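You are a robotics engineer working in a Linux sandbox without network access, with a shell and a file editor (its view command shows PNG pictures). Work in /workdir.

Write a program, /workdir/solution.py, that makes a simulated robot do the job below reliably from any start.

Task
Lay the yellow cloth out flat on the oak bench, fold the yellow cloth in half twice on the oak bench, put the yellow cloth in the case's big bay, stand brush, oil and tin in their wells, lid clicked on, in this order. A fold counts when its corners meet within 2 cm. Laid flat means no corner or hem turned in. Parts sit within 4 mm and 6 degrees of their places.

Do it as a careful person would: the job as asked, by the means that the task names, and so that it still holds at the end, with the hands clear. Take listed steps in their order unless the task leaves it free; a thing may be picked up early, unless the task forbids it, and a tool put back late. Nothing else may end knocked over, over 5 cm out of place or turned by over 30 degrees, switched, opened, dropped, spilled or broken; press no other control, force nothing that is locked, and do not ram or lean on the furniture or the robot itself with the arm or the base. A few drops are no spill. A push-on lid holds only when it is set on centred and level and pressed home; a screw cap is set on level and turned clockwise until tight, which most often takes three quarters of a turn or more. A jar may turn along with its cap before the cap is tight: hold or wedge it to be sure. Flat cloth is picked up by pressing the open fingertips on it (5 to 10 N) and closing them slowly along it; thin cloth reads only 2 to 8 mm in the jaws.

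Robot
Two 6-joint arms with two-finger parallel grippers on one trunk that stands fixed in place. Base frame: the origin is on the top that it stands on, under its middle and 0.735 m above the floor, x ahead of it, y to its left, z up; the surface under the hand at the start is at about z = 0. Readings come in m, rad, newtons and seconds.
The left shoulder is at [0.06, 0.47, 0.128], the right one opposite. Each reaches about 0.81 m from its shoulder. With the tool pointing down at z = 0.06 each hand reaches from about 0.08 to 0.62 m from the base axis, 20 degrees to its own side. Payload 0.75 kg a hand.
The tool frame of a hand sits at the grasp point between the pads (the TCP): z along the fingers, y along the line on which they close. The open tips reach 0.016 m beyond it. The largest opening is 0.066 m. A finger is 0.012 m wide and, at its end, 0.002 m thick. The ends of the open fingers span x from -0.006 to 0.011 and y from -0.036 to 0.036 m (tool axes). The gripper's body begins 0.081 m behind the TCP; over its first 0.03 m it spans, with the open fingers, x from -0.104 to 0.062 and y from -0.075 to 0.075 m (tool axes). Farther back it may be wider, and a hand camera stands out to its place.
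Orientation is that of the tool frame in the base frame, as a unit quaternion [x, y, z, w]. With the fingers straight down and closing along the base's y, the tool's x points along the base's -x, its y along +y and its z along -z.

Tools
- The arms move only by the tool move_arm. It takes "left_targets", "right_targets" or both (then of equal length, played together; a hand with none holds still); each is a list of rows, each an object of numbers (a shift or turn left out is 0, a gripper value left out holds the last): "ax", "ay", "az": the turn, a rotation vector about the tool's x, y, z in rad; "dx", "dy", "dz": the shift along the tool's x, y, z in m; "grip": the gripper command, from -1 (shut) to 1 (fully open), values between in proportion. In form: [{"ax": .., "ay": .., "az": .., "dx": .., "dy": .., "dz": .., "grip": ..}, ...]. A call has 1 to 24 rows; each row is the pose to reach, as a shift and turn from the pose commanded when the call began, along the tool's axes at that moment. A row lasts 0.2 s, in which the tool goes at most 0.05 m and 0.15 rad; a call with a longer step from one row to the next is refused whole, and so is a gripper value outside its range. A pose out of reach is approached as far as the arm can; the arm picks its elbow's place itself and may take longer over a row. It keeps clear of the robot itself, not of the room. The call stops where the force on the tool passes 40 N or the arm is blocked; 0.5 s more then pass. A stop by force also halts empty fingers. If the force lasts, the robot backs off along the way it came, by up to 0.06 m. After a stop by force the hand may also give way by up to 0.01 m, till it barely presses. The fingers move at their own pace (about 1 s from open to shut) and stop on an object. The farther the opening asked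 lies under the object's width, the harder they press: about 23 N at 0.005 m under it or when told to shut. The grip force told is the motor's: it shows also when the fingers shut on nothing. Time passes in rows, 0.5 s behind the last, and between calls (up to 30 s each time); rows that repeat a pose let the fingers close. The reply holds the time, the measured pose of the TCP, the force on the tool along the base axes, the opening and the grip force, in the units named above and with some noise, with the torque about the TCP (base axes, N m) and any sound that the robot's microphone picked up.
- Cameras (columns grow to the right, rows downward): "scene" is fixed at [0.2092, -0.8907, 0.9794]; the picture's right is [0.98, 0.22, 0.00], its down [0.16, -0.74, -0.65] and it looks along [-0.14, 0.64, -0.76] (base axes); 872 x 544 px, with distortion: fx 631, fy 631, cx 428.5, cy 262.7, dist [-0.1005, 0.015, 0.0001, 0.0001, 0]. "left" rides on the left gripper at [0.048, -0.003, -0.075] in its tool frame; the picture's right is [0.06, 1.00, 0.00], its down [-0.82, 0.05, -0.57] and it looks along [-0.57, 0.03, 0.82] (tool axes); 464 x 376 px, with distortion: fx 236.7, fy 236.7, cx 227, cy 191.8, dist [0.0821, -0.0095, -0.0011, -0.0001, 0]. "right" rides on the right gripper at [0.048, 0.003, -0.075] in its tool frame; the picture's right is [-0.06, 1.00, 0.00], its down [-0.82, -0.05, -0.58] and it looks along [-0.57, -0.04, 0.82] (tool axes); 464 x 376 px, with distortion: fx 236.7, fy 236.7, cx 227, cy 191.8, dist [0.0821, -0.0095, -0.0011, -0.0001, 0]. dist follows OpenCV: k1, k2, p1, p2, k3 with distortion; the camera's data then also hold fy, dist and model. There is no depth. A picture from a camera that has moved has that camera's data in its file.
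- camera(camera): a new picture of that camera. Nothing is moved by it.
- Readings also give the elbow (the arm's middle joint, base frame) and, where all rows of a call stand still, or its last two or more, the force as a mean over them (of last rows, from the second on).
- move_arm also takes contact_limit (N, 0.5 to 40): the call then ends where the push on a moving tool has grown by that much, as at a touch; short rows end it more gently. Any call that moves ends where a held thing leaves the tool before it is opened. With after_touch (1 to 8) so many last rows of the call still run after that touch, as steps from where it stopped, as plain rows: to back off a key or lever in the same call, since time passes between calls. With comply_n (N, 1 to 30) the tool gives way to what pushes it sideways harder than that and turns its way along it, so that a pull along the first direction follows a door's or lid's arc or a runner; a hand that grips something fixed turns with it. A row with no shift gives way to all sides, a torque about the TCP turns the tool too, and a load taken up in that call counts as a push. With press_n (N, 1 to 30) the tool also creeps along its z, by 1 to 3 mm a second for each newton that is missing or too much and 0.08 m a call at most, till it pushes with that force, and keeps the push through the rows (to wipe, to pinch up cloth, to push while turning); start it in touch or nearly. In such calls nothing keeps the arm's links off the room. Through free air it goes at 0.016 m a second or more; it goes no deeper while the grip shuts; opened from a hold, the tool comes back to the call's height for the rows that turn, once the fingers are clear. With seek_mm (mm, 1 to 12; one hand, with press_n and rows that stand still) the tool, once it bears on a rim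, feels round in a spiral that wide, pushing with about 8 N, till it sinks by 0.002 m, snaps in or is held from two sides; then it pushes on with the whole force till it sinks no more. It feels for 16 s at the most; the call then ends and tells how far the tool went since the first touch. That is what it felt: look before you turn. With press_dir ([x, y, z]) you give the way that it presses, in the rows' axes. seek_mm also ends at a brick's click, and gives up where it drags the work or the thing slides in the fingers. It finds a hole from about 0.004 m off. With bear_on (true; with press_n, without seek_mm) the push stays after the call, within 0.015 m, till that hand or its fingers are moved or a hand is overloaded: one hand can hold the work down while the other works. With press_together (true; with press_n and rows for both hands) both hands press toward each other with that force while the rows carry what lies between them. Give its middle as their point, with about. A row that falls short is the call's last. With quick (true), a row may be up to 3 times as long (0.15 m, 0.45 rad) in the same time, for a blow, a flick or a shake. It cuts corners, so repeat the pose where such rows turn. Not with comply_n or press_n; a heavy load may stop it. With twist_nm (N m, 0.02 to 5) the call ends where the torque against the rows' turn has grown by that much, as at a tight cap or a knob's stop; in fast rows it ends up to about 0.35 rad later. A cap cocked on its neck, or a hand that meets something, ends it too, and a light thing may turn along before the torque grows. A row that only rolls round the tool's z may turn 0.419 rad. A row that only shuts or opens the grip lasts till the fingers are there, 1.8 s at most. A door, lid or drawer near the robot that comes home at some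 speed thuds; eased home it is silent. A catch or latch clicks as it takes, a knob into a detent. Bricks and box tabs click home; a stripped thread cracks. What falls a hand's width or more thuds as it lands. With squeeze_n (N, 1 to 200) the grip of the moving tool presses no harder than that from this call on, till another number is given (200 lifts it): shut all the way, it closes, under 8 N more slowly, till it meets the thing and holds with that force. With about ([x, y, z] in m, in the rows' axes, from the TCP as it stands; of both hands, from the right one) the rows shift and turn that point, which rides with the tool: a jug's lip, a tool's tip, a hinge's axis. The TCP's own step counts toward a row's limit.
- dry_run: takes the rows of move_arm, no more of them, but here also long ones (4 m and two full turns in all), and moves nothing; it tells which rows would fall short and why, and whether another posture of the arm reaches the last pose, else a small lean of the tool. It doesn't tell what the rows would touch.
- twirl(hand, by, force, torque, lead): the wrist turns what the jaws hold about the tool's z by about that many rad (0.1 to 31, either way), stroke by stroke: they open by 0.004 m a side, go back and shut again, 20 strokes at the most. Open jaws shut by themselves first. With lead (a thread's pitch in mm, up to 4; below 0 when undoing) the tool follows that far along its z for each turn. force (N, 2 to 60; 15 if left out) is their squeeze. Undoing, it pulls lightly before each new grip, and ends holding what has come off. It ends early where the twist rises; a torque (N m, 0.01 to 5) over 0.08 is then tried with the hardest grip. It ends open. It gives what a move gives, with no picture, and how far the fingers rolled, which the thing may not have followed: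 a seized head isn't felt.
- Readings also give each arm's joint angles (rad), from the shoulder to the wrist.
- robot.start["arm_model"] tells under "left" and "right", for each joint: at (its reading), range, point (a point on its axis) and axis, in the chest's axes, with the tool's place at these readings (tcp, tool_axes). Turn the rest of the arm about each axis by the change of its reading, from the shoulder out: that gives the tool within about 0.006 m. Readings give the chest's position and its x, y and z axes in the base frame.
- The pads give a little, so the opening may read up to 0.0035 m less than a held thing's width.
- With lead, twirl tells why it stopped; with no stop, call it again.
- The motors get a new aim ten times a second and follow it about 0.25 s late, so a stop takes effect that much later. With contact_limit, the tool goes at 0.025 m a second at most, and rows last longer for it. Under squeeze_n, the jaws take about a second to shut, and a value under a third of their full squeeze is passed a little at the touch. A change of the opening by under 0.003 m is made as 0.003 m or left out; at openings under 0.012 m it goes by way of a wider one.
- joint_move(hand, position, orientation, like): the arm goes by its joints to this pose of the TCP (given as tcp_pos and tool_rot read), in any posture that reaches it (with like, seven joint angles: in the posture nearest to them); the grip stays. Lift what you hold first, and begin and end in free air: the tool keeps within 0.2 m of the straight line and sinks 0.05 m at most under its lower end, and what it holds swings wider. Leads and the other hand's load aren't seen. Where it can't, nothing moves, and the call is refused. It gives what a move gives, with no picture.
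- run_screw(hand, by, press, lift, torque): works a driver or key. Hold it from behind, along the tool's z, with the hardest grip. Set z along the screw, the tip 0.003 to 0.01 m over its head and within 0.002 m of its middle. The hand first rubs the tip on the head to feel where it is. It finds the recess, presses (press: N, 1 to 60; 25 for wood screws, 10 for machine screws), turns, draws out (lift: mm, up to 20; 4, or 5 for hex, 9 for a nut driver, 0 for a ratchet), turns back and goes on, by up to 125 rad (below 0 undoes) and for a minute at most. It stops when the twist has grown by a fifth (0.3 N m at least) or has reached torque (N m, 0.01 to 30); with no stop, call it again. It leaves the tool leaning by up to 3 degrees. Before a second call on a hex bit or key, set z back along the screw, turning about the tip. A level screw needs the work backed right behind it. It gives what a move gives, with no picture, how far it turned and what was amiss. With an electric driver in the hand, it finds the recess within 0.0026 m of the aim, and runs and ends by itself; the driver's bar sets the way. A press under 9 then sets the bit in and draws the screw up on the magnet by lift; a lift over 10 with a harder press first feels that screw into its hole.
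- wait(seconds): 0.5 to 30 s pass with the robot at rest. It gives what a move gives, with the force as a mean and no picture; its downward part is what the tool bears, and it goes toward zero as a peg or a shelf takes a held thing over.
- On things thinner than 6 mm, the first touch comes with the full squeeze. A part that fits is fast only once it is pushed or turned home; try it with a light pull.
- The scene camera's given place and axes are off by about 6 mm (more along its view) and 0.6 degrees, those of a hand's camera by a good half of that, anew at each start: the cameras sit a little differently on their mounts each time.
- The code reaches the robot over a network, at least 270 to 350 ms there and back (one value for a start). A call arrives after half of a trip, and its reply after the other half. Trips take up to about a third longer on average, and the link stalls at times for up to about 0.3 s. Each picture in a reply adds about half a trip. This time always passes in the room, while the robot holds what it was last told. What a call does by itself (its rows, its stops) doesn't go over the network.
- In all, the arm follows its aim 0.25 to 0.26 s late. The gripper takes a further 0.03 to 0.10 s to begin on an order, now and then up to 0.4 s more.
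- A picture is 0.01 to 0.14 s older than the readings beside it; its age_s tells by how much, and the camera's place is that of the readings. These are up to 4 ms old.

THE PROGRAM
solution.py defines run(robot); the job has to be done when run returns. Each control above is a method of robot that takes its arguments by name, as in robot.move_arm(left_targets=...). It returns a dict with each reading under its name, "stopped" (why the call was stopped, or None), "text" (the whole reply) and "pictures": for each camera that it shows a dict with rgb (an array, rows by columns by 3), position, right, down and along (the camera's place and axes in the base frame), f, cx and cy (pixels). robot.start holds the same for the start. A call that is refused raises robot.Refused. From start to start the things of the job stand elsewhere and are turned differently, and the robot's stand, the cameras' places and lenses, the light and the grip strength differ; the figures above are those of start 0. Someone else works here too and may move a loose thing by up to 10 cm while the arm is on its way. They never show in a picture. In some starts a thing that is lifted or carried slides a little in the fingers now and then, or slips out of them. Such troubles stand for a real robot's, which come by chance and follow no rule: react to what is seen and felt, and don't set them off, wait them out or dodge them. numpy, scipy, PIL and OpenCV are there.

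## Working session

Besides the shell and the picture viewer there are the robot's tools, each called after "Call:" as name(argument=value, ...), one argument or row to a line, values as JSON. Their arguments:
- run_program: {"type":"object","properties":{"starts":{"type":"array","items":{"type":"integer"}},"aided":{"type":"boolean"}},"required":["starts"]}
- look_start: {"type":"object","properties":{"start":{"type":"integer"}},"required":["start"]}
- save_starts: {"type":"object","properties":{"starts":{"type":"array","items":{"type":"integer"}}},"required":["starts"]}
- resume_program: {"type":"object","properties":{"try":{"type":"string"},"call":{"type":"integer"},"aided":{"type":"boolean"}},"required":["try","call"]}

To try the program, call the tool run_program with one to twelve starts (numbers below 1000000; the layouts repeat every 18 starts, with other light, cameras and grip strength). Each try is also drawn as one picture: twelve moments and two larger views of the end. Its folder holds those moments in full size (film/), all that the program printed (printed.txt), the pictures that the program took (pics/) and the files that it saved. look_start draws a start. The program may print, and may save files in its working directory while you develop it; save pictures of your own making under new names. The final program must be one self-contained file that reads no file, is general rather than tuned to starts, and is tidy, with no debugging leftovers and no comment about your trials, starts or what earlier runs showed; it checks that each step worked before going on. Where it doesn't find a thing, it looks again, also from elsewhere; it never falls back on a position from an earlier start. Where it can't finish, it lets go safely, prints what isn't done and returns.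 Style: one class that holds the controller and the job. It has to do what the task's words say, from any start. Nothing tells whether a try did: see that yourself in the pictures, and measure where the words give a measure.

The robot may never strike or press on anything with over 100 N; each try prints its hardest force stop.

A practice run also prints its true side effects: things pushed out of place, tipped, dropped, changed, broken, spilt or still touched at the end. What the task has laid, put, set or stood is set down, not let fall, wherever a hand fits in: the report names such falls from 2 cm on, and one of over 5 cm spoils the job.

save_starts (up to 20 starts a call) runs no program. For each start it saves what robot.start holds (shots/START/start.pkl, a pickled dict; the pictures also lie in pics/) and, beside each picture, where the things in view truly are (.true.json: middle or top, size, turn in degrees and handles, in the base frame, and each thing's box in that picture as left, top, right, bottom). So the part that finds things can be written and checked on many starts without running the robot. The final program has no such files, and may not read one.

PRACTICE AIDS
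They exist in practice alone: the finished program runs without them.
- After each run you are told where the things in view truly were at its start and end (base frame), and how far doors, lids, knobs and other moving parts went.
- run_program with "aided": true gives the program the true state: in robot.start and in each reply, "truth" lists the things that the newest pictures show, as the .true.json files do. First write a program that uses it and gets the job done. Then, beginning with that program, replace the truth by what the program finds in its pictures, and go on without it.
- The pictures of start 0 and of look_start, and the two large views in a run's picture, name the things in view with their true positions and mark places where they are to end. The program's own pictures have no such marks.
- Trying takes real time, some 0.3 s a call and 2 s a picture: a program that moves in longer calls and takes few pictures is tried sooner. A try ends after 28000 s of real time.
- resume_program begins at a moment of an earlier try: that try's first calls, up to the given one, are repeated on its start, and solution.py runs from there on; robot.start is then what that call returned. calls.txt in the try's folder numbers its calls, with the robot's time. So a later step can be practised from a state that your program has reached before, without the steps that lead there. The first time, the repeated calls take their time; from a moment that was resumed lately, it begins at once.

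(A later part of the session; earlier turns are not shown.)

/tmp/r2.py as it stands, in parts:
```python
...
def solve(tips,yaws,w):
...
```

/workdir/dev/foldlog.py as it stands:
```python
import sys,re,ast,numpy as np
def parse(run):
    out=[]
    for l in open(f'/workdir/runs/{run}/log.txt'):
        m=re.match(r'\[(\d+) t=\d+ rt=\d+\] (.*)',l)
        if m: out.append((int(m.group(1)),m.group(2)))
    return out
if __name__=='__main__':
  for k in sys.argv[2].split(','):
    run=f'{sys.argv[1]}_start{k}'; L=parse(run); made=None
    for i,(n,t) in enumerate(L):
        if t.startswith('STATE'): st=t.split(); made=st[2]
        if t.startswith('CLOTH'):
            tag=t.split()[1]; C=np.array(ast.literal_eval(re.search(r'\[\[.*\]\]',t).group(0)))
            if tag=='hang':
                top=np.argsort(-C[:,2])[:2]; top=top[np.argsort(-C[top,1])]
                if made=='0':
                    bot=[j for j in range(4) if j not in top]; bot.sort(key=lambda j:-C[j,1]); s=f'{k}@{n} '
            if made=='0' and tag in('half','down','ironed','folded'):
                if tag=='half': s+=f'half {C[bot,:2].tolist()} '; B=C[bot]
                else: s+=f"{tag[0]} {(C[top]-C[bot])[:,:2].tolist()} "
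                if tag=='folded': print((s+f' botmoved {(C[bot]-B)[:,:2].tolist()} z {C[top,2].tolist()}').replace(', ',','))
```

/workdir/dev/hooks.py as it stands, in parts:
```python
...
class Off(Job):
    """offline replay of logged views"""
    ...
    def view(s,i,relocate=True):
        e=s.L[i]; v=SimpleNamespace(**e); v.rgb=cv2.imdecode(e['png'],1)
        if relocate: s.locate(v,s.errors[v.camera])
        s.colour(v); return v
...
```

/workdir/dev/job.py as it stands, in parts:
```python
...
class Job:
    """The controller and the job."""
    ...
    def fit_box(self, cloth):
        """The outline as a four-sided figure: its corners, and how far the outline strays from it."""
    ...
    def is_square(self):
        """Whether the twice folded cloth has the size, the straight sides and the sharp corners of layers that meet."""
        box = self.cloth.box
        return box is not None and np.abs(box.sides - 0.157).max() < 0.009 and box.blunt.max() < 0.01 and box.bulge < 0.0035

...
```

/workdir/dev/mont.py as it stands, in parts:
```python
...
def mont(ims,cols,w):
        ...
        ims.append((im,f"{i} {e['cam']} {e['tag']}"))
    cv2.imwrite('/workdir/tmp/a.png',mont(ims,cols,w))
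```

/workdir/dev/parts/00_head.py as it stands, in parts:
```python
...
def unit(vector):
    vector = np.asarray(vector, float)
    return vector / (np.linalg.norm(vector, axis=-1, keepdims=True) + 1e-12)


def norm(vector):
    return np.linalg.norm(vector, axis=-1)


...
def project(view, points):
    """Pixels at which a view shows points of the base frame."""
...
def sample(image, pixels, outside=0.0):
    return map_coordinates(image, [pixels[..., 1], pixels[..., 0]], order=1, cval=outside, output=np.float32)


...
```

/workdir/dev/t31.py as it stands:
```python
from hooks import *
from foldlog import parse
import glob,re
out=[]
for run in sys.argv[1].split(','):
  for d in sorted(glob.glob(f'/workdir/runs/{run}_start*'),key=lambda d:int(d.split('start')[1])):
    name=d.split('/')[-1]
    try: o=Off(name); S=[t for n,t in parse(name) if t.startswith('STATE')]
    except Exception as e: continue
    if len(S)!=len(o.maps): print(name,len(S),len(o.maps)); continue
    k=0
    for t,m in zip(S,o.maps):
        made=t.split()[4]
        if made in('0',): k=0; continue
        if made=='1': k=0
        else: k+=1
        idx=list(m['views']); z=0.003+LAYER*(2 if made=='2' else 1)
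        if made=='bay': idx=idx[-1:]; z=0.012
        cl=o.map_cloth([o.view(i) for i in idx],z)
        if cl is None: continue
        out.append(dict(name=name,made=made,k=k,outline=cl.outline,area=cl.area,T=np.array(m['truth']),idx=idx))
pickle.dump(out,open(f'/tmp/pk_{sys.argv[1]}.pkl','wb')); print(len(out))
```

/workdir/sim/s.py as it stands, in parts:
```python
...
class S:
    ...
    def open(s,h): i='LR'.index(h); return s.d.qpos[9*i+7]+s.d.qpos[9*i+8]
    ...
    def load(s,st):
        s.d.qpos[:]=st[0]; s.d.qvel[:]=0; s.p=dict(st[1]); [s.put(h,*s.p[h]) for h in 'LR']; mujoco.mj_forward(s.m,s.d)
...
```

```bash
cd /workdir/dev; for k in 100 101 104 105 107; do echo == $k; awk '/SQUARE True/&&!f{f=1;print prev2} f{print} /IN BAY/{if(f)exit} {prev2=prev;prev=$0}' ../runs/079_start$k/log.txt | grep -v -E "SQUARE|STATE" | cut -c1-170; done; grep -n "def aim_bite" -A24 job.py; grep -n "def plan_bite(" -A28 job.py; grep -n "def stroke_corners" -A46 job.py
```

```text
== 100
[255 t=512 rt=1163] CLOTH survey [[212, 69, 3], [222, 68, 1], [217, 70, 2], [224, 78, 1]] 0.25 0.021
[263 t=530 rt=1214] pinch right [ 0.2777 -0.0906] yaw -0.22 tilt 0.0 True 0.0085
[266 t=540 rt=1270] CLOTH down [[197, -220, 8], [210, -206, 6], [202, -205, 7], [207, -200, 7]] 0.24 0.043
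[266 t=540 rt=1270]  right [ 0.2872 -0.3423  0.0277]
[272 t=552 rt=1308] CLOTH flat [[197, -220, 8], [210, -206, 6], [202, -204, 7], [208, -200, 7]] 0.26 0.021
[274 t=555 rt=1312] CLOTH bay [[197, -220, 8], [210, -206, 6], [202, -204, 7], [208, -200, 7]] 0.26 0.021
[274 t=555 rt=1312] CLOTH survey [[197, -220, 8], [210, -206, 6], [202, -204, 7], [208, -200, 7]] 0.26 0.021
[274 t=555 rt=1312] IN BAY False
== 101
[368 t=781 rt=1840] CLOTH survey [[227, 77, 4], [238, 76, 5], [236, 79, 15], [225, 73, 4]] 0.25 0.018
[376 t=800 rt=1909] pinch right [ 0.2864 -0.088 ] yaw -0.2 tilt 0.0 True 0.0085
[379 t=810 rt=1978] CLOTH down [[213, -202, 11], [224, -202, 13], [214, -215, 17], [214, -205, 9]] 0.24 0.043
[379 t=810 rt=1978]  right [ 0.2862 -0.3465  0.0273]
[385 t=822 rt=2009] CLOTH flat [[213, -202, 10], [224, -202, 12], [214, -215, 17], [214, -205, 9]] 0.26 0.02
[387 t=825 rt=2012] CLOTH bay [[213, -202, 10], [224, -202, 12], [214, -215, 17], [214, -205, 9]] 0.26 0.02
[387 t=825 rt=2012] CLOTH survey [[213, -202, 10], [224, -202, 12], [214, -215, 17], [214, -205, 9]] 0.26 0.02
[387 t=825 rt=2012] IN BAY True
== 104
[313 t=650 rt=1555] CLOTH survey [[197, 68, 1], [209, 61, 2], [199, 79, 4], [203, 68, 13]] 0.26 0.018
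[320 t=666 rt=1583]    ! ['stopped in row 12 (right hand): the force on the tool passed its limit at 40 N (the readings are from after the stop); the commanded pose is no
[322 t=674 rt=1617] pinch right [ 0.2752 -0.081 ] yaw -0.0 tilt 0.0 True 0.0022
[325 t=683 rt=1675] CLOTH down [[215, -205, 6], [219, -211, 16], [213, -206, 21], [220, -231, 20]] 0.25 0.035
[325 t=683 rt=1675]  right [ 0.2833 -0.3498  0.0209]
[331 t=695 rt=1712] CLOTH flat [[215, -207, 6], [220, -212, 16], [214, -207, 21], [218, -229, 22]] 0.25 0.022
[333 t=698 rt=1716] CLOTH bay [[215, -207, 6], [220, -212, 16], [214, -207, 21], [218, -229, 22]] 0.25 0.022
[333 t=698 rt=1716] CLOTH survey [[215, -207, 6], [220, -212, 16], [214, -207, 21], [218, -229, 22]] 0.25 0.022
[333 t=698 rt=1716] IN BAY True
== 105
[365 t=793 rt=1797] CLOTH survey [[228, 64, 1], [233, 67, 2], [239, 70, 4], [228, 57, 5]] 0.26 0.023
[373 t=812 rt=1838] pinch right [ 0.2858 -0.0951] yaw -0.19 tilt 0.0 True 0.0018
[376 t=821 rt=1898] CLOTH down [[208, -185, 6], [210, -184, 7], [216, -183, 11], [206, -220, 8]] 0.26 0.038
[376 t=821 rt=1898]  right [ 0.2854 -0.3396  0.025 ]
[382 t=834 rt=1929] CLOTH flat [[208, -185, 6], [211, -184, 6], [217, -182, 11], [206, -220, 8]] 0.28 0.031
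[384 t=837 rt=1933] CLOTH bay [[208, -185, 6], [211, -184, 6], [217, -182, 11], [206, -220, 8]] 0.28 0.031
[384 t=837 rt=1933] CLOTH survey [[208, -185, 6], [211, -184, 6], [217, -182, 11], [206, -220, 8]] 0.28 0.031
[384 t=837 rt=1933] IN BAY False
== 107
[305 t=630 rt=1396] CLOTH survey [[211, 72, 10], [211, 72, 1], [208, 71, 1], [221, 73, 3]] 0.26 0.024
[313 t=649 rt=1441] pinch right [ 0.2757 -0.0961] yaw -0.15 tilt 0.0 True 0.0023
[316 t=658 rt=1498] CLOTH down [[209, -219, 11], [218, -203, 6], [214, -206, 6], [228, -204, 11]] 0.24 0.042
[316 t=658 rt=1498]  right [ 0.2903 -0.3468  0.0258]
[322 t=671 rt=1533] CLOTH flat [[209, -219, 12], [218, -203, 6], [214, -206, 6], [229, -204, 12]] 0.26 0.024
[324 t=674 rt=1537] CLOTH bay [[209, -219, 12], [218, -203, 6], [214, -206, 6], [229, -204, 12]] 0.26 0.024
[324 t=674 rt=1537] CLOTH survey [[209, -219, 12], [218, -203, 6], [214, -206, 6], [229, -204, 12]] 0.26 0.024
[324 t=674 rt=1537] IN BAY False
1072:    def aim_bite(bite, point, layers):
1073-        """Set where the jaws come down and end, and how they roll as they close, so that the outer finger scrapes the bench."""
1074-        bite.point = point
1075-        bite.spot, bite.grip = (point + (share * bite.opening - bite.outside) * along(bite.inward) for share in (0.5, 1.0))
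1076-        bite.openings = np.linspace(bite.opening, 0.0, int(bite.opening / 0.006) + 1)
1077-        rolls = (layers - 0.7) * PRESSED_LAYER / np.clip(bite.openings, 0.015, bite.opening - bite.outside - 0.006)
1078-        bite.rotations = [hand_down(bite.yaw, bite.tilt * along(bite.yaw) + roll * (bite.outside > 0) * along(bite.inward))
1079-                          for roll in rolls]
1080-        bite.rotation = bite.rotations[0]
1081-
1082-    def plan_bites(self, tips, senses):
1083-        """Pinches for both hands (left, right), with a pose in which the left one waits for the right; or None."""
1084-        left, free = self.plan_bite("left", tips[0], senses[0]), self.plan_bite("right", tips[1], senses[1])
1085-        if not left or not free:
1086-            return None
1087-        tip, toward = at(left.grip, 0.016), heading(tips[1].point - tips[0].point)
1088-        best = None
1089-        for lean, aside in [(0.0, 0.0), *product((0.35, 0.55, 0.75), (0.0, 0.6, -0.6, 1.1, -1.1))]:
1090-            waiting = self.upright("left", tip, left.yaw, lean * along(toward + aside))
1091-            clear = self.slack("left", tip, waiting) > 0.05 and min(room_gap(tip, waiting), self.things_gap(tip, waiting, 0.0)) > 0.01
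1092-            right = clear and self.plan_bite("right", tips[1], senses[1], (tip, waiting))
1093-            cost = right and abs(left.tilt) + abs(right.tilt) + 0.2 * lean
1094-            if right and (best is None or cost < best.cost):
1095-                best = SimpleNamespace(left=left, right=right, waiting=waiting, cost=cost)
1096-                if abs(right.tilt) <= abs(free.tilt):
1054:    def plan_bite(self, hand, tip, sense, avoid=None, floor=0.0):
1055-        """A pinch at a tip of the cloth's outline: one finger beside the cloth, the other on it; or None.
1056-
1057-        The hand tilts about its closing line where it must.
1058-        """
1059-        waist = heading(tip.point - SHOULDERS[hand])
1060-        yaw = waist + wrap(tip.inward + sense * np.pi / 2 - waist)
1061-        for tilt in (0.0, 0.15, -0.15, 0.3, -0.3, 0.4, -0.4, 0.5, -0.5, 0.6, -0.6):
1062-            bite = SimpleNamespace(**vars(tip), yaw=yaw, tilt=tilt)
1063-            self.aim_bite(bite, bite.point, bite.layers)
1064-            poses = [(at(xy, floor + z), bite.rotation) for xy, z in ((bite.spot, 0.0), (bite.spot, 0.05), (bite.grip, 0.0))]
1065-            if self.things_gap(*poses[0], bite.opening) > 0.005 and all(
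1066-                    self.slack(hand, *pose) > 0.05 and room_gap(*pose) > 0.012
1067-                    and (avoid is None or hands_gap(pose, avoid) > 0.015) for pose in poses):
1068-                return bite
1069-        return None
1070-
1071-    @staticmethod
1072-    def aim_bite(bite, point, layers):
1073-        """Set where the jaws come down and end, and how they roll as they close, so that the outer finger scrapes the bench."""
1074-        bite.point = point
1075-        bite.spot, bite.grip = (point + (share * bite.opening - bite.outside) * along(bite.inward) for share in (0.5, 1.0))
1076-        bite.openings = np.linspace(bite.opening, 0.0, int(bite.opening / 0.006) + 1)
1077-        rolls = (layers - 0.7) * PRESSED_LAYER / np.clip(bite.openings, 0.015, bite.opening - bite.outside - 0.006)
1078-        bite.rotations = [hand_down(bite.yaw, bite.tilt * along(bite.yaw) + roll * (bite.outside > 0) * along(bite.inward))
1079-                          for roll in rolls]
1080-        bite.rotation = bite.rotations[0]
1081-
1082-    def plan_bites(self, tips, senses):
1318:    def stroke_corners(self, corners, stroke):
1319-        """Stroke these corners of the cloth's outline flat; says whether the hands could get at any."""
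1320-        plans = [plan for plan in (self.plan_stroke(k, stroke) for k in corners) if plan]
1321-        for plan in plans:
1322-            self.stroke(plan)
1323-        return bool(plans)
1324-
1325-    def stroke(self, plan):
1326-        """Stroke a pleat, an arch or a flap that lies on top out of a corner."""
1327-        hand, holder = plan.hand, other(plan.hand)
1328-        (spot, pinning), (start, rotation) = plan.pin, plan.path[0]
1329-        self.make_room(hand, plan.pin)
1330-        self.pin(holder, spot, pinning)
1331-        self.travel(hand, start + 0.045 * UP, rotation, 0.028, height=0.08)
1332-        self.go(hand, (start + 0.01 * UP, rotation), step=0.008)
1333-        tips = [plan.path[0][0]] * 3 + [tip for a, b in zip(plan.path, plan.path[1:]) for tip in np.linspace(a[0], b[0], 5)[1:]]
1334-        position, axes = self.arms[hand].command
1335-        self.send({hand: [(position + tip - start, axes, 0.028) for tip in tips]}, press_n=3, press_dir=self.press_way(hand))
1336-        self.go(hand, *[(at(tip, z), rotation) for tip, z in ((self.pose(hand)[0], 0.03), (plan.path[1][0], 0.07))], step=0.015)
1337-        self.go(holder, (spot + 0.07 * UP, pinning, 0.02), step=0.015)
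1338-
1339-    def plan_spread(self, tips, middle, flip):
1340-        """How the hands take these two tips (left, right) and turn to lay the cloth by them, or None.
1341-
1342-        With `flip` it comes to lie on its other face.
1343-        """
1344-        across = tips[0].point - tips[1].point
1345-        side = np.sign(cross(middle - tips[1].point, across)) * (-1 if flip else 1)
1346-        swing = wrap(np.pi / 2 - heading(across))
1347-        plans = []
1348-        for senses in product((1, -1), repeat=2):
1349-            bites = self.plan_bites(tips, senses)
1350-            if bites:
1351-                yaws = {hand: bite.yaw + swing + np.clip(wrap(heading([side, -sign]) - bite.inward - swing), -0.9, 0.9)
1352-                        for hand, bite, sign in zip(HANDS, (bites.left, bites.right), (1, -1))}
1353-                roll = max(abs(yaws["left"] + 1), abs(yaws["right"] - 1))
1354-                if roll < 2.45:
1355-                    plans.append(SimpleNamespace(bites=bites, yaws=yaws, side=side, flip=flip,
1356-                                                 cost=0.6 * bites.cost + 0.1 * roll + 0.5 * max(0, abs(swing) - 1.3)))
1357-        return min(plans, key=lambda plan: plan.cost, default=None)
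1358-
1359-    def choose_spread(self, cloth, stalled):
1360-        """The best two tips to spread the cloth by: like corners, an edge's length apart and on one side of it.
1361-
1362-        Cloth that stays open but for a corner is turned over, so that a corner tucked under it comes to lie on top.
1363-        """
1364-        last = self.last_round
```

```bash
cd /workdir/runs/079_start100; ls; sed -n 256,268p calls.txt | cut -c1-400; cd /workdir/dev; python3 - <<'EOF'
import pickle,re,numpy as np
from foldlog import parse
rows=pickle.load(open('/tmp/rows.pkl','rb'))
for c in rows:
    if 'bay' in c:
        L=[t for n,t in parse(c['name']) if c['n3']<n<=c['bayn'] and t.startswith(('pinch','right ['))or c['n3']<n<=c['bayn'] and 'right [' in t[:12]]
        print(c['name'],np.round((c['bay']-c[3])[1:,0]).astype(int),[l[-28:] for l in L])
EOF
```

```text
calls.txt
film
film.png
log.pkl
log.txt
pics
printed.txt
solution.py
256 515.9 s move_arm
257 518.7 s move_arm
258 519.0 s camera
259 521.9 s move_arm
260 522.2 s camera
261 524.6 s move_arm
262 529.0 s move_arm
263 530.4 s move_arm
264 532.0 s move_arm
265 535.8 s move_arm
266 539.5 s move_arm
267 541.1 s move_arm
268 543.5 s move_arm
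075_start0 [  0  -4 -14] ['w -0.05 tilt 0.0 True 0.0022']
075_start2 [ -4  -4 -11] ['w -0.06 tilt 0.0 True 0.0065']
075_start3 [  2  -3 -14] ['w -0.02 tilt 0.0 True 0.0095']
075_start4 [  9  -1 -14] ['w -0.17 tilt 0.0 True 0.0026']
075_start13 [ -1  -9 -16] ['aw -0.01 tilt 0.0 True 0.007']
075_start14 [ -2  -3 -35] ['w -0.19 tilt 0.0 True 0.0027']
076_start3 [  51  -10 -206] ['w -0.19 tilt 0.0 True 0.0038']
076_start5 [ -3  -3 -26] ['w -0.33 tilt 0.0 True 0.0018']
076_start6 [-1 -4 -8] ['w -0.04 tilt 0.0 True 0.0032']
076_start7 [ -1 -13 -26] ['w -0.18 tilt 0.0 True 0.0028']
076_start8 [  0  -2 -17] ['aw -0.12 tilt 0.0 True 0.002']
076_start9 [ -2  -4 -15] ['aw 0.01 tilt 0.0 True 0.0085']
076_start15 [ -6 -10  -2] ['yaw 0.05 tilt 0.0 True 0.003']
076_start17 [  1   0 -12] ['yaw 0.26 tilt 0.0 True 0.009']
078_start0 [ -6 -16 -18] ['aw -0.03 tilt 0.0 True 0.004']
078_start1 [-8 -6 -8] ['aw 0.01 tilt 0.0 True 0.0032']
078_start7 [ -3 -25 -24] ['w -0.21 tilt 0.0 True 0.0032']
078_start11 [  0  -4 -17] ['yaw 0.0 tilt 0.0 True 0.0026']
078_start12 [ -2 -10 -23] ['aw -0.19 tilt 0.0 True 0.009']
078_start14 [ -2 -14 -32] ['w -0.32 tilt 0.0 True 0.0105']
078_start15 [ -5 -26 -29] ['yaw -0.2 tilt 0.0 True 0.004']
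079_start100 [  0  -4 -15] ['w -0.22 tilt 0.0 True 0.0085', 'ht [ 0.2872 -0.3423  0.0277]']
079_start101 [ -1   0 -16] ['aw -0.2 tilt 0.0 True 0.0085', 'ht [ 0.2862 -0.3465  0.0273]']
079_start103 [ -2 -15 -18] ['aw 0.21 tilt 0.0 True 0.0032', 'ht [ 0.2863 -0.3415  0.0273]']
079_start104 [  2 -11 -22] ['aw -0.0 tilt 0.0 True 0.0022', 'ht [ 0.2833 -0.3498  0.0209]']
079_start105 [ -2  -3 -28] ['w -0.19 tilt 0.0 True 0.0018', 'ht [ 0.2854 -0.3396  0.025 ]']
079_start106 [  1  -9 -19] ['w -0.09 tilt 0.0 True 0.0036', 'ht [ 0.2898 -0.3451  0.026 ]']
079_start107 [ -2  -2 -16] ['w -0.15 tilt 0.0 True 0.0023', 'ht [ 0.2903 -0.3468  0.0258]']
079_start107 [ -1  -1 -19] ['w -0.16 tilt 0.0 True 0.0087', 'ht [ 0.2888 -0.3476  0.0258]']
079_start108 [ 0 -4 -6] ['yaw 0.0 tilt 0.0 True 0.0029', 'ht [ 0.2875 -0.3438  0.0258]']
```

```bash
cd /workdir/dev; cat > t38.py <<'EOF'
import pickle,numpy as np
from itertools import combinations,product
rows=pickle.load(open('/tmp/rows.pkl','rb'))
B=[];RL=[]
for run in ('078','079'):
    C=[c for c in rows if c['name'].startswith(run) and np.abs(c[3]).max()<50]
    X=np.array([c[3] for c in C]); m=X[:,2:,:2].mean((0,1)); print(run,m)
    X[:,2:,:2]+=np.array([4.7,-8.8])-m; B+=list(X); RL+=[[c['R'],c['L']] for c in C]
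B=np.array(B); RL=np.array(RL)
D=np.array([c['bay']-c[3] for c in rows if 'bay' in c and np.abs(c['bay']).max()<90]); Z=np.array([c['bay'][:,2] for c in rows if 'bay' in c and np.abs(c['bay']).max()<90])
def G(X): return np.max([np.linalg.norm(X[...,i,:]-X[...,j,:],axis=-1) for i,j in combinations(range(4),2)],0)
print('bench z',B[:,:,2].mean(0),'bay z',Z.mean(0))
for dim in (3,2):
  out=[]
  for s,u,dx,dy in product((0,3,6,9),(0,3),(-3,0,3,6,9),(0,3,6,9)):
    X=B.copy(); X[:,1,0]+=s; X[:,2,0]-=s/2; X[:,3,0]+=s/2; X[:,2:,:2]+=[dx+s/2,dy]; X[:,1,1]+=u; X[:,2,1]+=u
    Y=X[:,None]+D[None]; Y[...,2]=Z[None]
    f=lambda g:1/(1+np.exp((g-20)/1.5))
    a=f(G(X[...,:dim])); b=f(G(Y[...,:dim])); out.append(((a[:,None]*b).mean(),a.mean(),b.mean(),s,u,dx,dy))
  for o in sorted(out)[::-1][:8]+[o for o in out if o[3:]==(0,0,0,0)]+sorted(o for o in out if o[3]==0)[-2:]: print(dim,'both %.2f bench %.2f bay %.2f  s %d u %d dx %d dy %d'%o)
EOF
python3 t38.py; (python3 t31.py 079 >/dev/null; ls /tmp/pk_*; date)
```

```text
078 [17.57692308  1.23076923]
079 [ 4.5        -8.76923077]
bench z [0.         1.53846154 3.15384615 8.03846154] bay z [0.         2.31034483 5.89655172 8.03448276]
3 both 0.15 bench 0.48 bay 0.20  s 3 u 3 dx 3 dy 6
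3 both 0.15 bench 0.47 bay 0.20  s 3 u 3 dx 3 dy 9
3 both 0.14 bench 0.42 bay 0.23  s 3 u 3 dx 6 dy 6
3 both 0.14 bench 0.46 bay 0.19  s 0 u 3 dx 6 dy 6
3 both 0.14 bench 0.41 bay 0.22  s 3 u 3 dx 6 dy 9
3 both 0.14 bench 0.47 bay 0.20  s 3 u 0 dx 3 dy 6
3 both 0.14 bench 0.45 bay 0.20  s 3 u 3 dx 3 dy 3
3 both 0.14 bench 0.45 bay 0.19  s 0 u 3 dx 6 dy 9
3 both 0.09 bench 0.41 bay 0.13  s 0 u 0 dx 0 dy 0
3 both 0.14 bench 0.45 bay 0.19  s 0 u 3 dx 6 dy 9
3 both 0.14 bench 0.46 bay 0.19  s 0 u 3 dx 6 dy 6
2 both 0.24 bench 0.49 bay 0.30  s 3 u 3 dx 6 dy 6
2 both 0.23 bench 0.48 bay 0.30  s 3 u 3 dx 6 dy 9
2 both 0.23 bench 0.49 bay 0.29  s 3 u 0 dx 6 dy 6
2 both 0.23 bench 0.53 bay 0.27  s 3 u 3 dx 3 dy 6
2 both 0.23 bench 0.48 bay 0.29  s 3 u 3 dx 6 dy 3
2 both 0.22 bench 0.48 bay 0.29  s 6 u 3 dx 3 dy 6
2 both 0.22 bench 0.52 bay 0.27  s 3 u 3 dx 3 dy 3
2 both 0.22 bench 0.51 bay 0.27  s 3 u 3 dx 3 dy 9
2 both 0.14 bench 0.46 bay 0.19  s 0 u 0 dx 0 dy 0
2 both 0.21 bench 0.49 bay 0.26  s 0 u 3 dx 6 dy 9
2 both 0.22 bench 0.51 bay 0.26  s 0 u 3 dx 6 dy 6
/tmp/pk_076,075.pkl
/tmp/pk_078.pkl
/tmp/pk_079.pkl
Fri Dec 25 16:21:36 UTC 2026
```

```bash
cd /workdir/dev; cat > t39.py <<'EOF'
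from hooks import *
import glob
from mont import mont
D=sum([pickle.load(open(f,'rb')) for f in sorted(glob.glob('/tmp/pk_*.pkl'))],[])
out=[]; last=None
for d in D:
    if not (d['made']=='1' or d['k']>=3): continue
    if d['name']!=last: o=Off(d['name']); last=d['name']
    b=o.fit_box(SimpleNamespace(outline=d['outline']))
    if b is None: continue
    z={'1':.005,'2':.008,'bay':.012}[d['made']]; m=d['outline'].mean(0)
    views=[o.view(i) for i in d['idx'] if o.L[i]['camera']!='scene']
    d['box']=b; d['z']=z; d['views']=[SimpleNamespace(**{k:getattr(v,k) for k in('rgb','light','robot','pos','rot','lens','dist','camera')}) for v in views]; out.append(d)
pickle.dump(out,open('/tmp/pv.pkl','wb')); print(len(out))
EOF
time python3 t39.py; cat > t40.py <<'EOF'
from hooks import *
D=pickle.load(open('/tmp/pv.pkl','rb')); o=Job.__new__(Job); rows=[]
for d in D:
    T=d['T']; b=d['box']
    if d['made']=='1': continue
    g=max(norm(T[i]-T[j]) for i,j in combinations(range(4),2))*1e3; g2=max(norm(T[i,:2]-T[j,:2]) for i,j in combinations(range(4),2))*1e3
    o.cloth=SimpleNamespace(box=b); k=np.argmin(norm(b.corners-T[:,:2].mean(0))); 
    rows.append((d['made'],g,g2,d['name'][1:].replace('_start','_'),'OK' if o.is_square() else '  ',np.round(np.roll(b.sides,-k)*1e3).astype(int),np.round(np.roll(b.blunt,-k)*1e3).astype(int),b.bulge*1e3,d['area']*1e4,len(d['views'])))
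for r in sorted(rows,key=lambda r:r[:2]):
    if r[1]<60: print('%-3s %3.0f %3.0f %-7s %s %s %s bulge %.1f area %.0f %d'%r)
EOF
python3 t40.py; sed -n 1002,1021p job.py
```

```text
150
2     9   7 78_1    OK [159 153 156 162] [8 2 4 1] bulge 3.0 area 246 1
2    10   9 76_6    OK [158 153 154 154] [3 1 3 0] bulge 2.1 area 239 1
2    13  10 78_11   OK [160 155 150 149] [3 4 6 1] bulge 2.1 area 236 1
2    13  13 79_107  OK [158 157 154 154] [7 1 5 0] bulge 2.1 area 240 1
2    14  10 76_17   OK [155 152 160 160] [4 0 5 3] bulge 3.1 area 245 1
2    14  14 79_107  OK [158 157 157 152] [5 1 5 1] bulge 2.8 area 241 1
2    15  15 79_100  OK [160 153 156 157] [10  1  4  2] bulge 2.7 area 243 1
2    16  11 79_100     [160 149 145 155] [8 2 1 0] bulge 1.9 area 230 1
2    17  10 75_2    OK [153 151 155 153] [7 0 3 2] bulge 2.5 area 233 1
2    17  13 79_101  OK [154 155 156 158] [6 3 6 3] bulge 2.2 area 240 1
2    17  17 79_105  OK [154 156 155 153] [5 1 5 1] bulge 3.2 area 238 1
2    17  17 79_110     [159 152 152 161] [8 3 4 5] bulge 4.6 area 241 1
2    17  16 76_9    OK [156 155 157 162] [9 2 3 1] bulge 1.5 area 246 1
2    18  17 78_3       [157 142 135 164] [11  2  3  0] bulge 3.5 area 221 1
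2    19  18 75_14   OK [150 155 157 154] [3 1 6 4] bulge 1.4 area 234 1
2    20  18 75_0       [155 154 150 154] [14  2  5  2] bulge 8.1 area 231 1
2    21  20 78_12      [157 149 155 152] [6 1 0 1] bulge 4.4 area 235 1
2    21  21 79_104  OK [157 153 150 153] [3 3 5 0] bulge 2.6 area 235 1
2    22  22 78_16      [162 148 137 169] [9 3 5 4] bulge 5.4 area 231 1
2    23  14 79_108  OK [159 154 152 153] [7 3 7 2] bulge 3.2 area 237 1
2    24  20 76_8       [155 156 158 173] [11  1  5  4] bulge 5.1 area 254 1
2    25  25 75_22      [152 151 153 170] [ 2  3  0 15] bulge 10.9 area 243 1
2    25  24 78_7       [159 152 160 156] [3 1 3 6] bulge 3.7 area 244 1
2    27  27 75_3       [153 153 155 153] [11  0  5  1] bulge 6.1 area 231 1
2    27  27 78_14      [158 156 159 149] [10  3 10  7] bulge 4.3 area 238 1
2    28  28 78_15      [160 158 165 154] [9 1 9 6] bulge 3.9 area 249 1
2    29  29 79_103  OK [155 159 158 161] [9 1 4 2] bulge 2.8 area 248 1
2    29  29 75_13      [154 144 159 181] [15  3  8 10] bulge 7.2 area 247 1
2    31  31 76_5       [166 145 157 163] [ 8  1  5 19] bulge 15.7 area 242 1
2    32  32 78_16      [158 150 166 177] [ 8  1  6 26] bulge 25.8 area 254 1
2    32  31 79_102     [157 158 156 173] [ 2  3  2 20] bulge 15.5 area 257 1
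2    32  32 78_5       [157 165 159 153] [15  2  4  5] bulge 5.5 area 248 2
2    32  31 79_106  OK [153 151 149 159] [4 0 1 9] bulge 2.5 area 234 1
2    34  34 79_109     [167 157 149 169] [21  7  6 13] bulge 13.5 area 248 1
2    35  35 78_0       [162 153 153 150] [4 5 3 2] bulge 3.6 area 237 1
2    37  34 75_4       [163 153 166 151] [2 1 4 7] bulge 7.3 area 249 1
2    39  38 78_14      [170 151 152 151] [11  1  5  3] bulge 6.3 area 239 1
2    40  39 78_12      [139 152 137 153] [2 2 5 1] bulge 13.6 area 213 1
2    49  49 76_3       [156 142 158 169] [25  3  0  9] bulge 22.1 area 236 1
2    57  54 76_15      [207 153 115 230] [53  1  4  1] bulge 27.7 area 259 2
bay   8   8 76_6    OK [161 156 155 154] [1 4 5 1] bulge 1.4 area 245 1
bay  12  12 78_1    OK [158 153 158 165] [4 4 4 1] bulge 3.0 area 251 1
bay  15   9 78_7    OK [158 151 158 162] [1 0 2 6] bulge 2.2 area 248 1
bay  16  15 78_12   OK [165 152 152 156] [9 4 3 1] bulge 2.4 area 244 1
bay  17  16 79_101  OK [162 154 152 159] [4 4 3 3] bulge 2.4 area 245 1
bay  17  17 78_11   OK [163 156 153 154] [2 4 7 0] bulge 3.4 area 244 1
bay  18  11 75_2    OK [157 152 158 157] [3 2 3 4] bulge 1.9 area 243 1
bay  18  17 76_17   OK [157 152 155 164] [8 2 2 2] bulge 1.9 area 246 1
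bay  19  19 78_0    OK [153 150 157 158] [2 5 1 9] bulge 1.7 area 237 1
bay  23  23 79_100     [164 152 154 165] [11  1  3  0] bulge 4.0 area 250 1
bay  24  24 79_107     [164 157 155 157] [8 2 7 1] bulge 4.2 area 248 1
bay  25  25 76_9    OK [159 155 154 162] [9 2 3 2] bulge 1.5 area 247 1
bay  25  23 78_15      [158 159 162 155] [4 3 7 4] bulge 4.0 area 249 1
bay  25  25 79_107     [160 156 153 160] [11  1  8  1] bulge 3.3 area 245 1
bay  26  26 79_106  OK [162 152 156 162] [4 4 3 2] bulge 1.7 area 249 1
bay  27  17 79_108     [164 153 153 157] [8 4 4 2] bulge 5.4 area 246 1
bay  27  22 79_104  OK [159 156 154 154] [3 3 6 1] bulge 1.9 area 242 1
bay  28  28 79_103     [159 155 157 159] [6 5 5 4] bulge 6.2 area 245 1
bay  32  29 75_0       [159 154 154 155] [11  1  6  0] bulge 2.2 area 239 1
bay  34  32 76_8       [165 150 151 171] [12  3  3  4] bulge 2.6 area 252 1
bay  35  34 78_14      [166 160 161 158] [15  3 16  5] bulge 5.9 area 253 1
bay  36  35 76_5       [191 153 152 170] [18  7  1 14] bulge 13.6 area 266 1
bay  38  36 76_15      [167 161 174 185] [ 6  6 11 30] bulge 28.0 area 281 1
bay  39  39 75_3       [159 156 157 162] [12  1  8  0] bulge 7.9 area 247 1
bay  40  40 79_105     [175 154 165 154] [ 3  7 10  3] bulge 6.0 area 260 1
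bay  48  45 75_4       [170 151 172 161] [6 1 5 8] bulge 7.6 area 265 1
bay  49  48 75_13      [170 152 154 198] [39  0  3  3] bulge 20.2 area 267 1
bay  51  51 75_14      [169 155 157 188] [29  3  8  3] bulge 28.0 area 266 1
        outline = cloth.outline
        corners = cv2.boxPoints(cv2.minAreaRect((outline * 1000).astype(np.float32))).astype(float) / 1000
        if cross(corners[1] - corners[0], corners[2] - corners[1]) < 0:
            corners = corners[::-1]
        marks = [int(norm(outline - corner).argmin()) for corner in corners]
        lines, bulge = [], 0.0
        for start, end in zip(marks, np.roll(marks, -1)):
            side = np.roll(outline, -start, 0)[:(end - start) % len(outline)]
            if len(side) < 40:
                return None
            line = cv2.fitLine(side[12:-12].astype(np.float32), cv2.DIST_L1, 0, 1e-4, 1e-4).ravel().astype(float)
            lines.append((line[2:], line[:2]))
            bulge = max(bulge, np.abs(cross(line[:2], side[12:-12] - line[2:])).max())
        corners = np.array([p + d * cross(q - p, e) / (cross(d, e) + 1e-9)
                            for (p, d), (q, e) in zip(lines, lines[-1:] + lines[:-1])])
        return SimpleNamespace(corners=corners, tips=outline[marks], bulge=bulge,
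                               sides=norm(np.roll(corners, -1, 0) - corners),
                               blunt=np.array([norm(outline - corner).min() for corner in corners]),
                               points=minimum_filter1d(tip_angles(outline, 10), 13, mode="wrap")[marks])

real	0m5.582s
user	0m3.759s
sys	0m1.973s
```

```bash
cd /workdir/dev; cat > t41.py <<'EOF'
from hooks import *
from mont import mont
D=pickle.load(open('/tmp/pv.pkl','rb')); o=Job.__new__(Job); ims=[]
for d in D:
    T=d['T']; b=d['box']
    if d['made']=='1': continue
    g=max(norm(T[i]-T[j]) for i,j in combinations(range(4),2))*1e3
    o.cloth=SimpleNamespace(box=b); k=np.argmin(norm(b.corners-T[:,:2].mean(0)))
    if not o.is_square() and g>20: continue
    c=b.corners[k]; u,w=unit(b.corners[(k+1)%4]-c),unit(b.corners[k-1]-c); v=d['views'][0]
    s=np.arange(-.015,.085,.0005); P=c+s[:,None,None]*u+s[None,:,None]*w; P=np.dstack([P,np.full(P.shape[:2],d['z'])])
    px=project(v,P); L=sample(cv2.GaussianBlur(v.light,(0,0),.7),px); L/=np.median(L[70:,70:])
    im=cv2.cvtColor(np.clip((L-.75)*700,0,255).astype(np.uint8),cv2.COLOR_GRAY2BGR)
    for p in T:
        q=v.pos+(p-v.pos)*(d['z']-v.pos[2])/(p[2]-v.pos[2]); a=np.linalg.solve(np.c_[u,w],q[:2]-c); cv2.circle(im,tuple(int((x+.015)/.0005) for x in a[::-1]),2,(0,0,255),-1)
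    ims.append((d['made'],g,im,f"{d['name'][1:].replace('_start','_')} {d['made']} {g:.0f}"))
ims.sort(key=lambda r:r[:2]); cv2.imwrite('/workdir/tmp/a.png',mont([r[2:] for r in ims],8,235))
EOF
python3 t41.py
```

```text
(no output)
```

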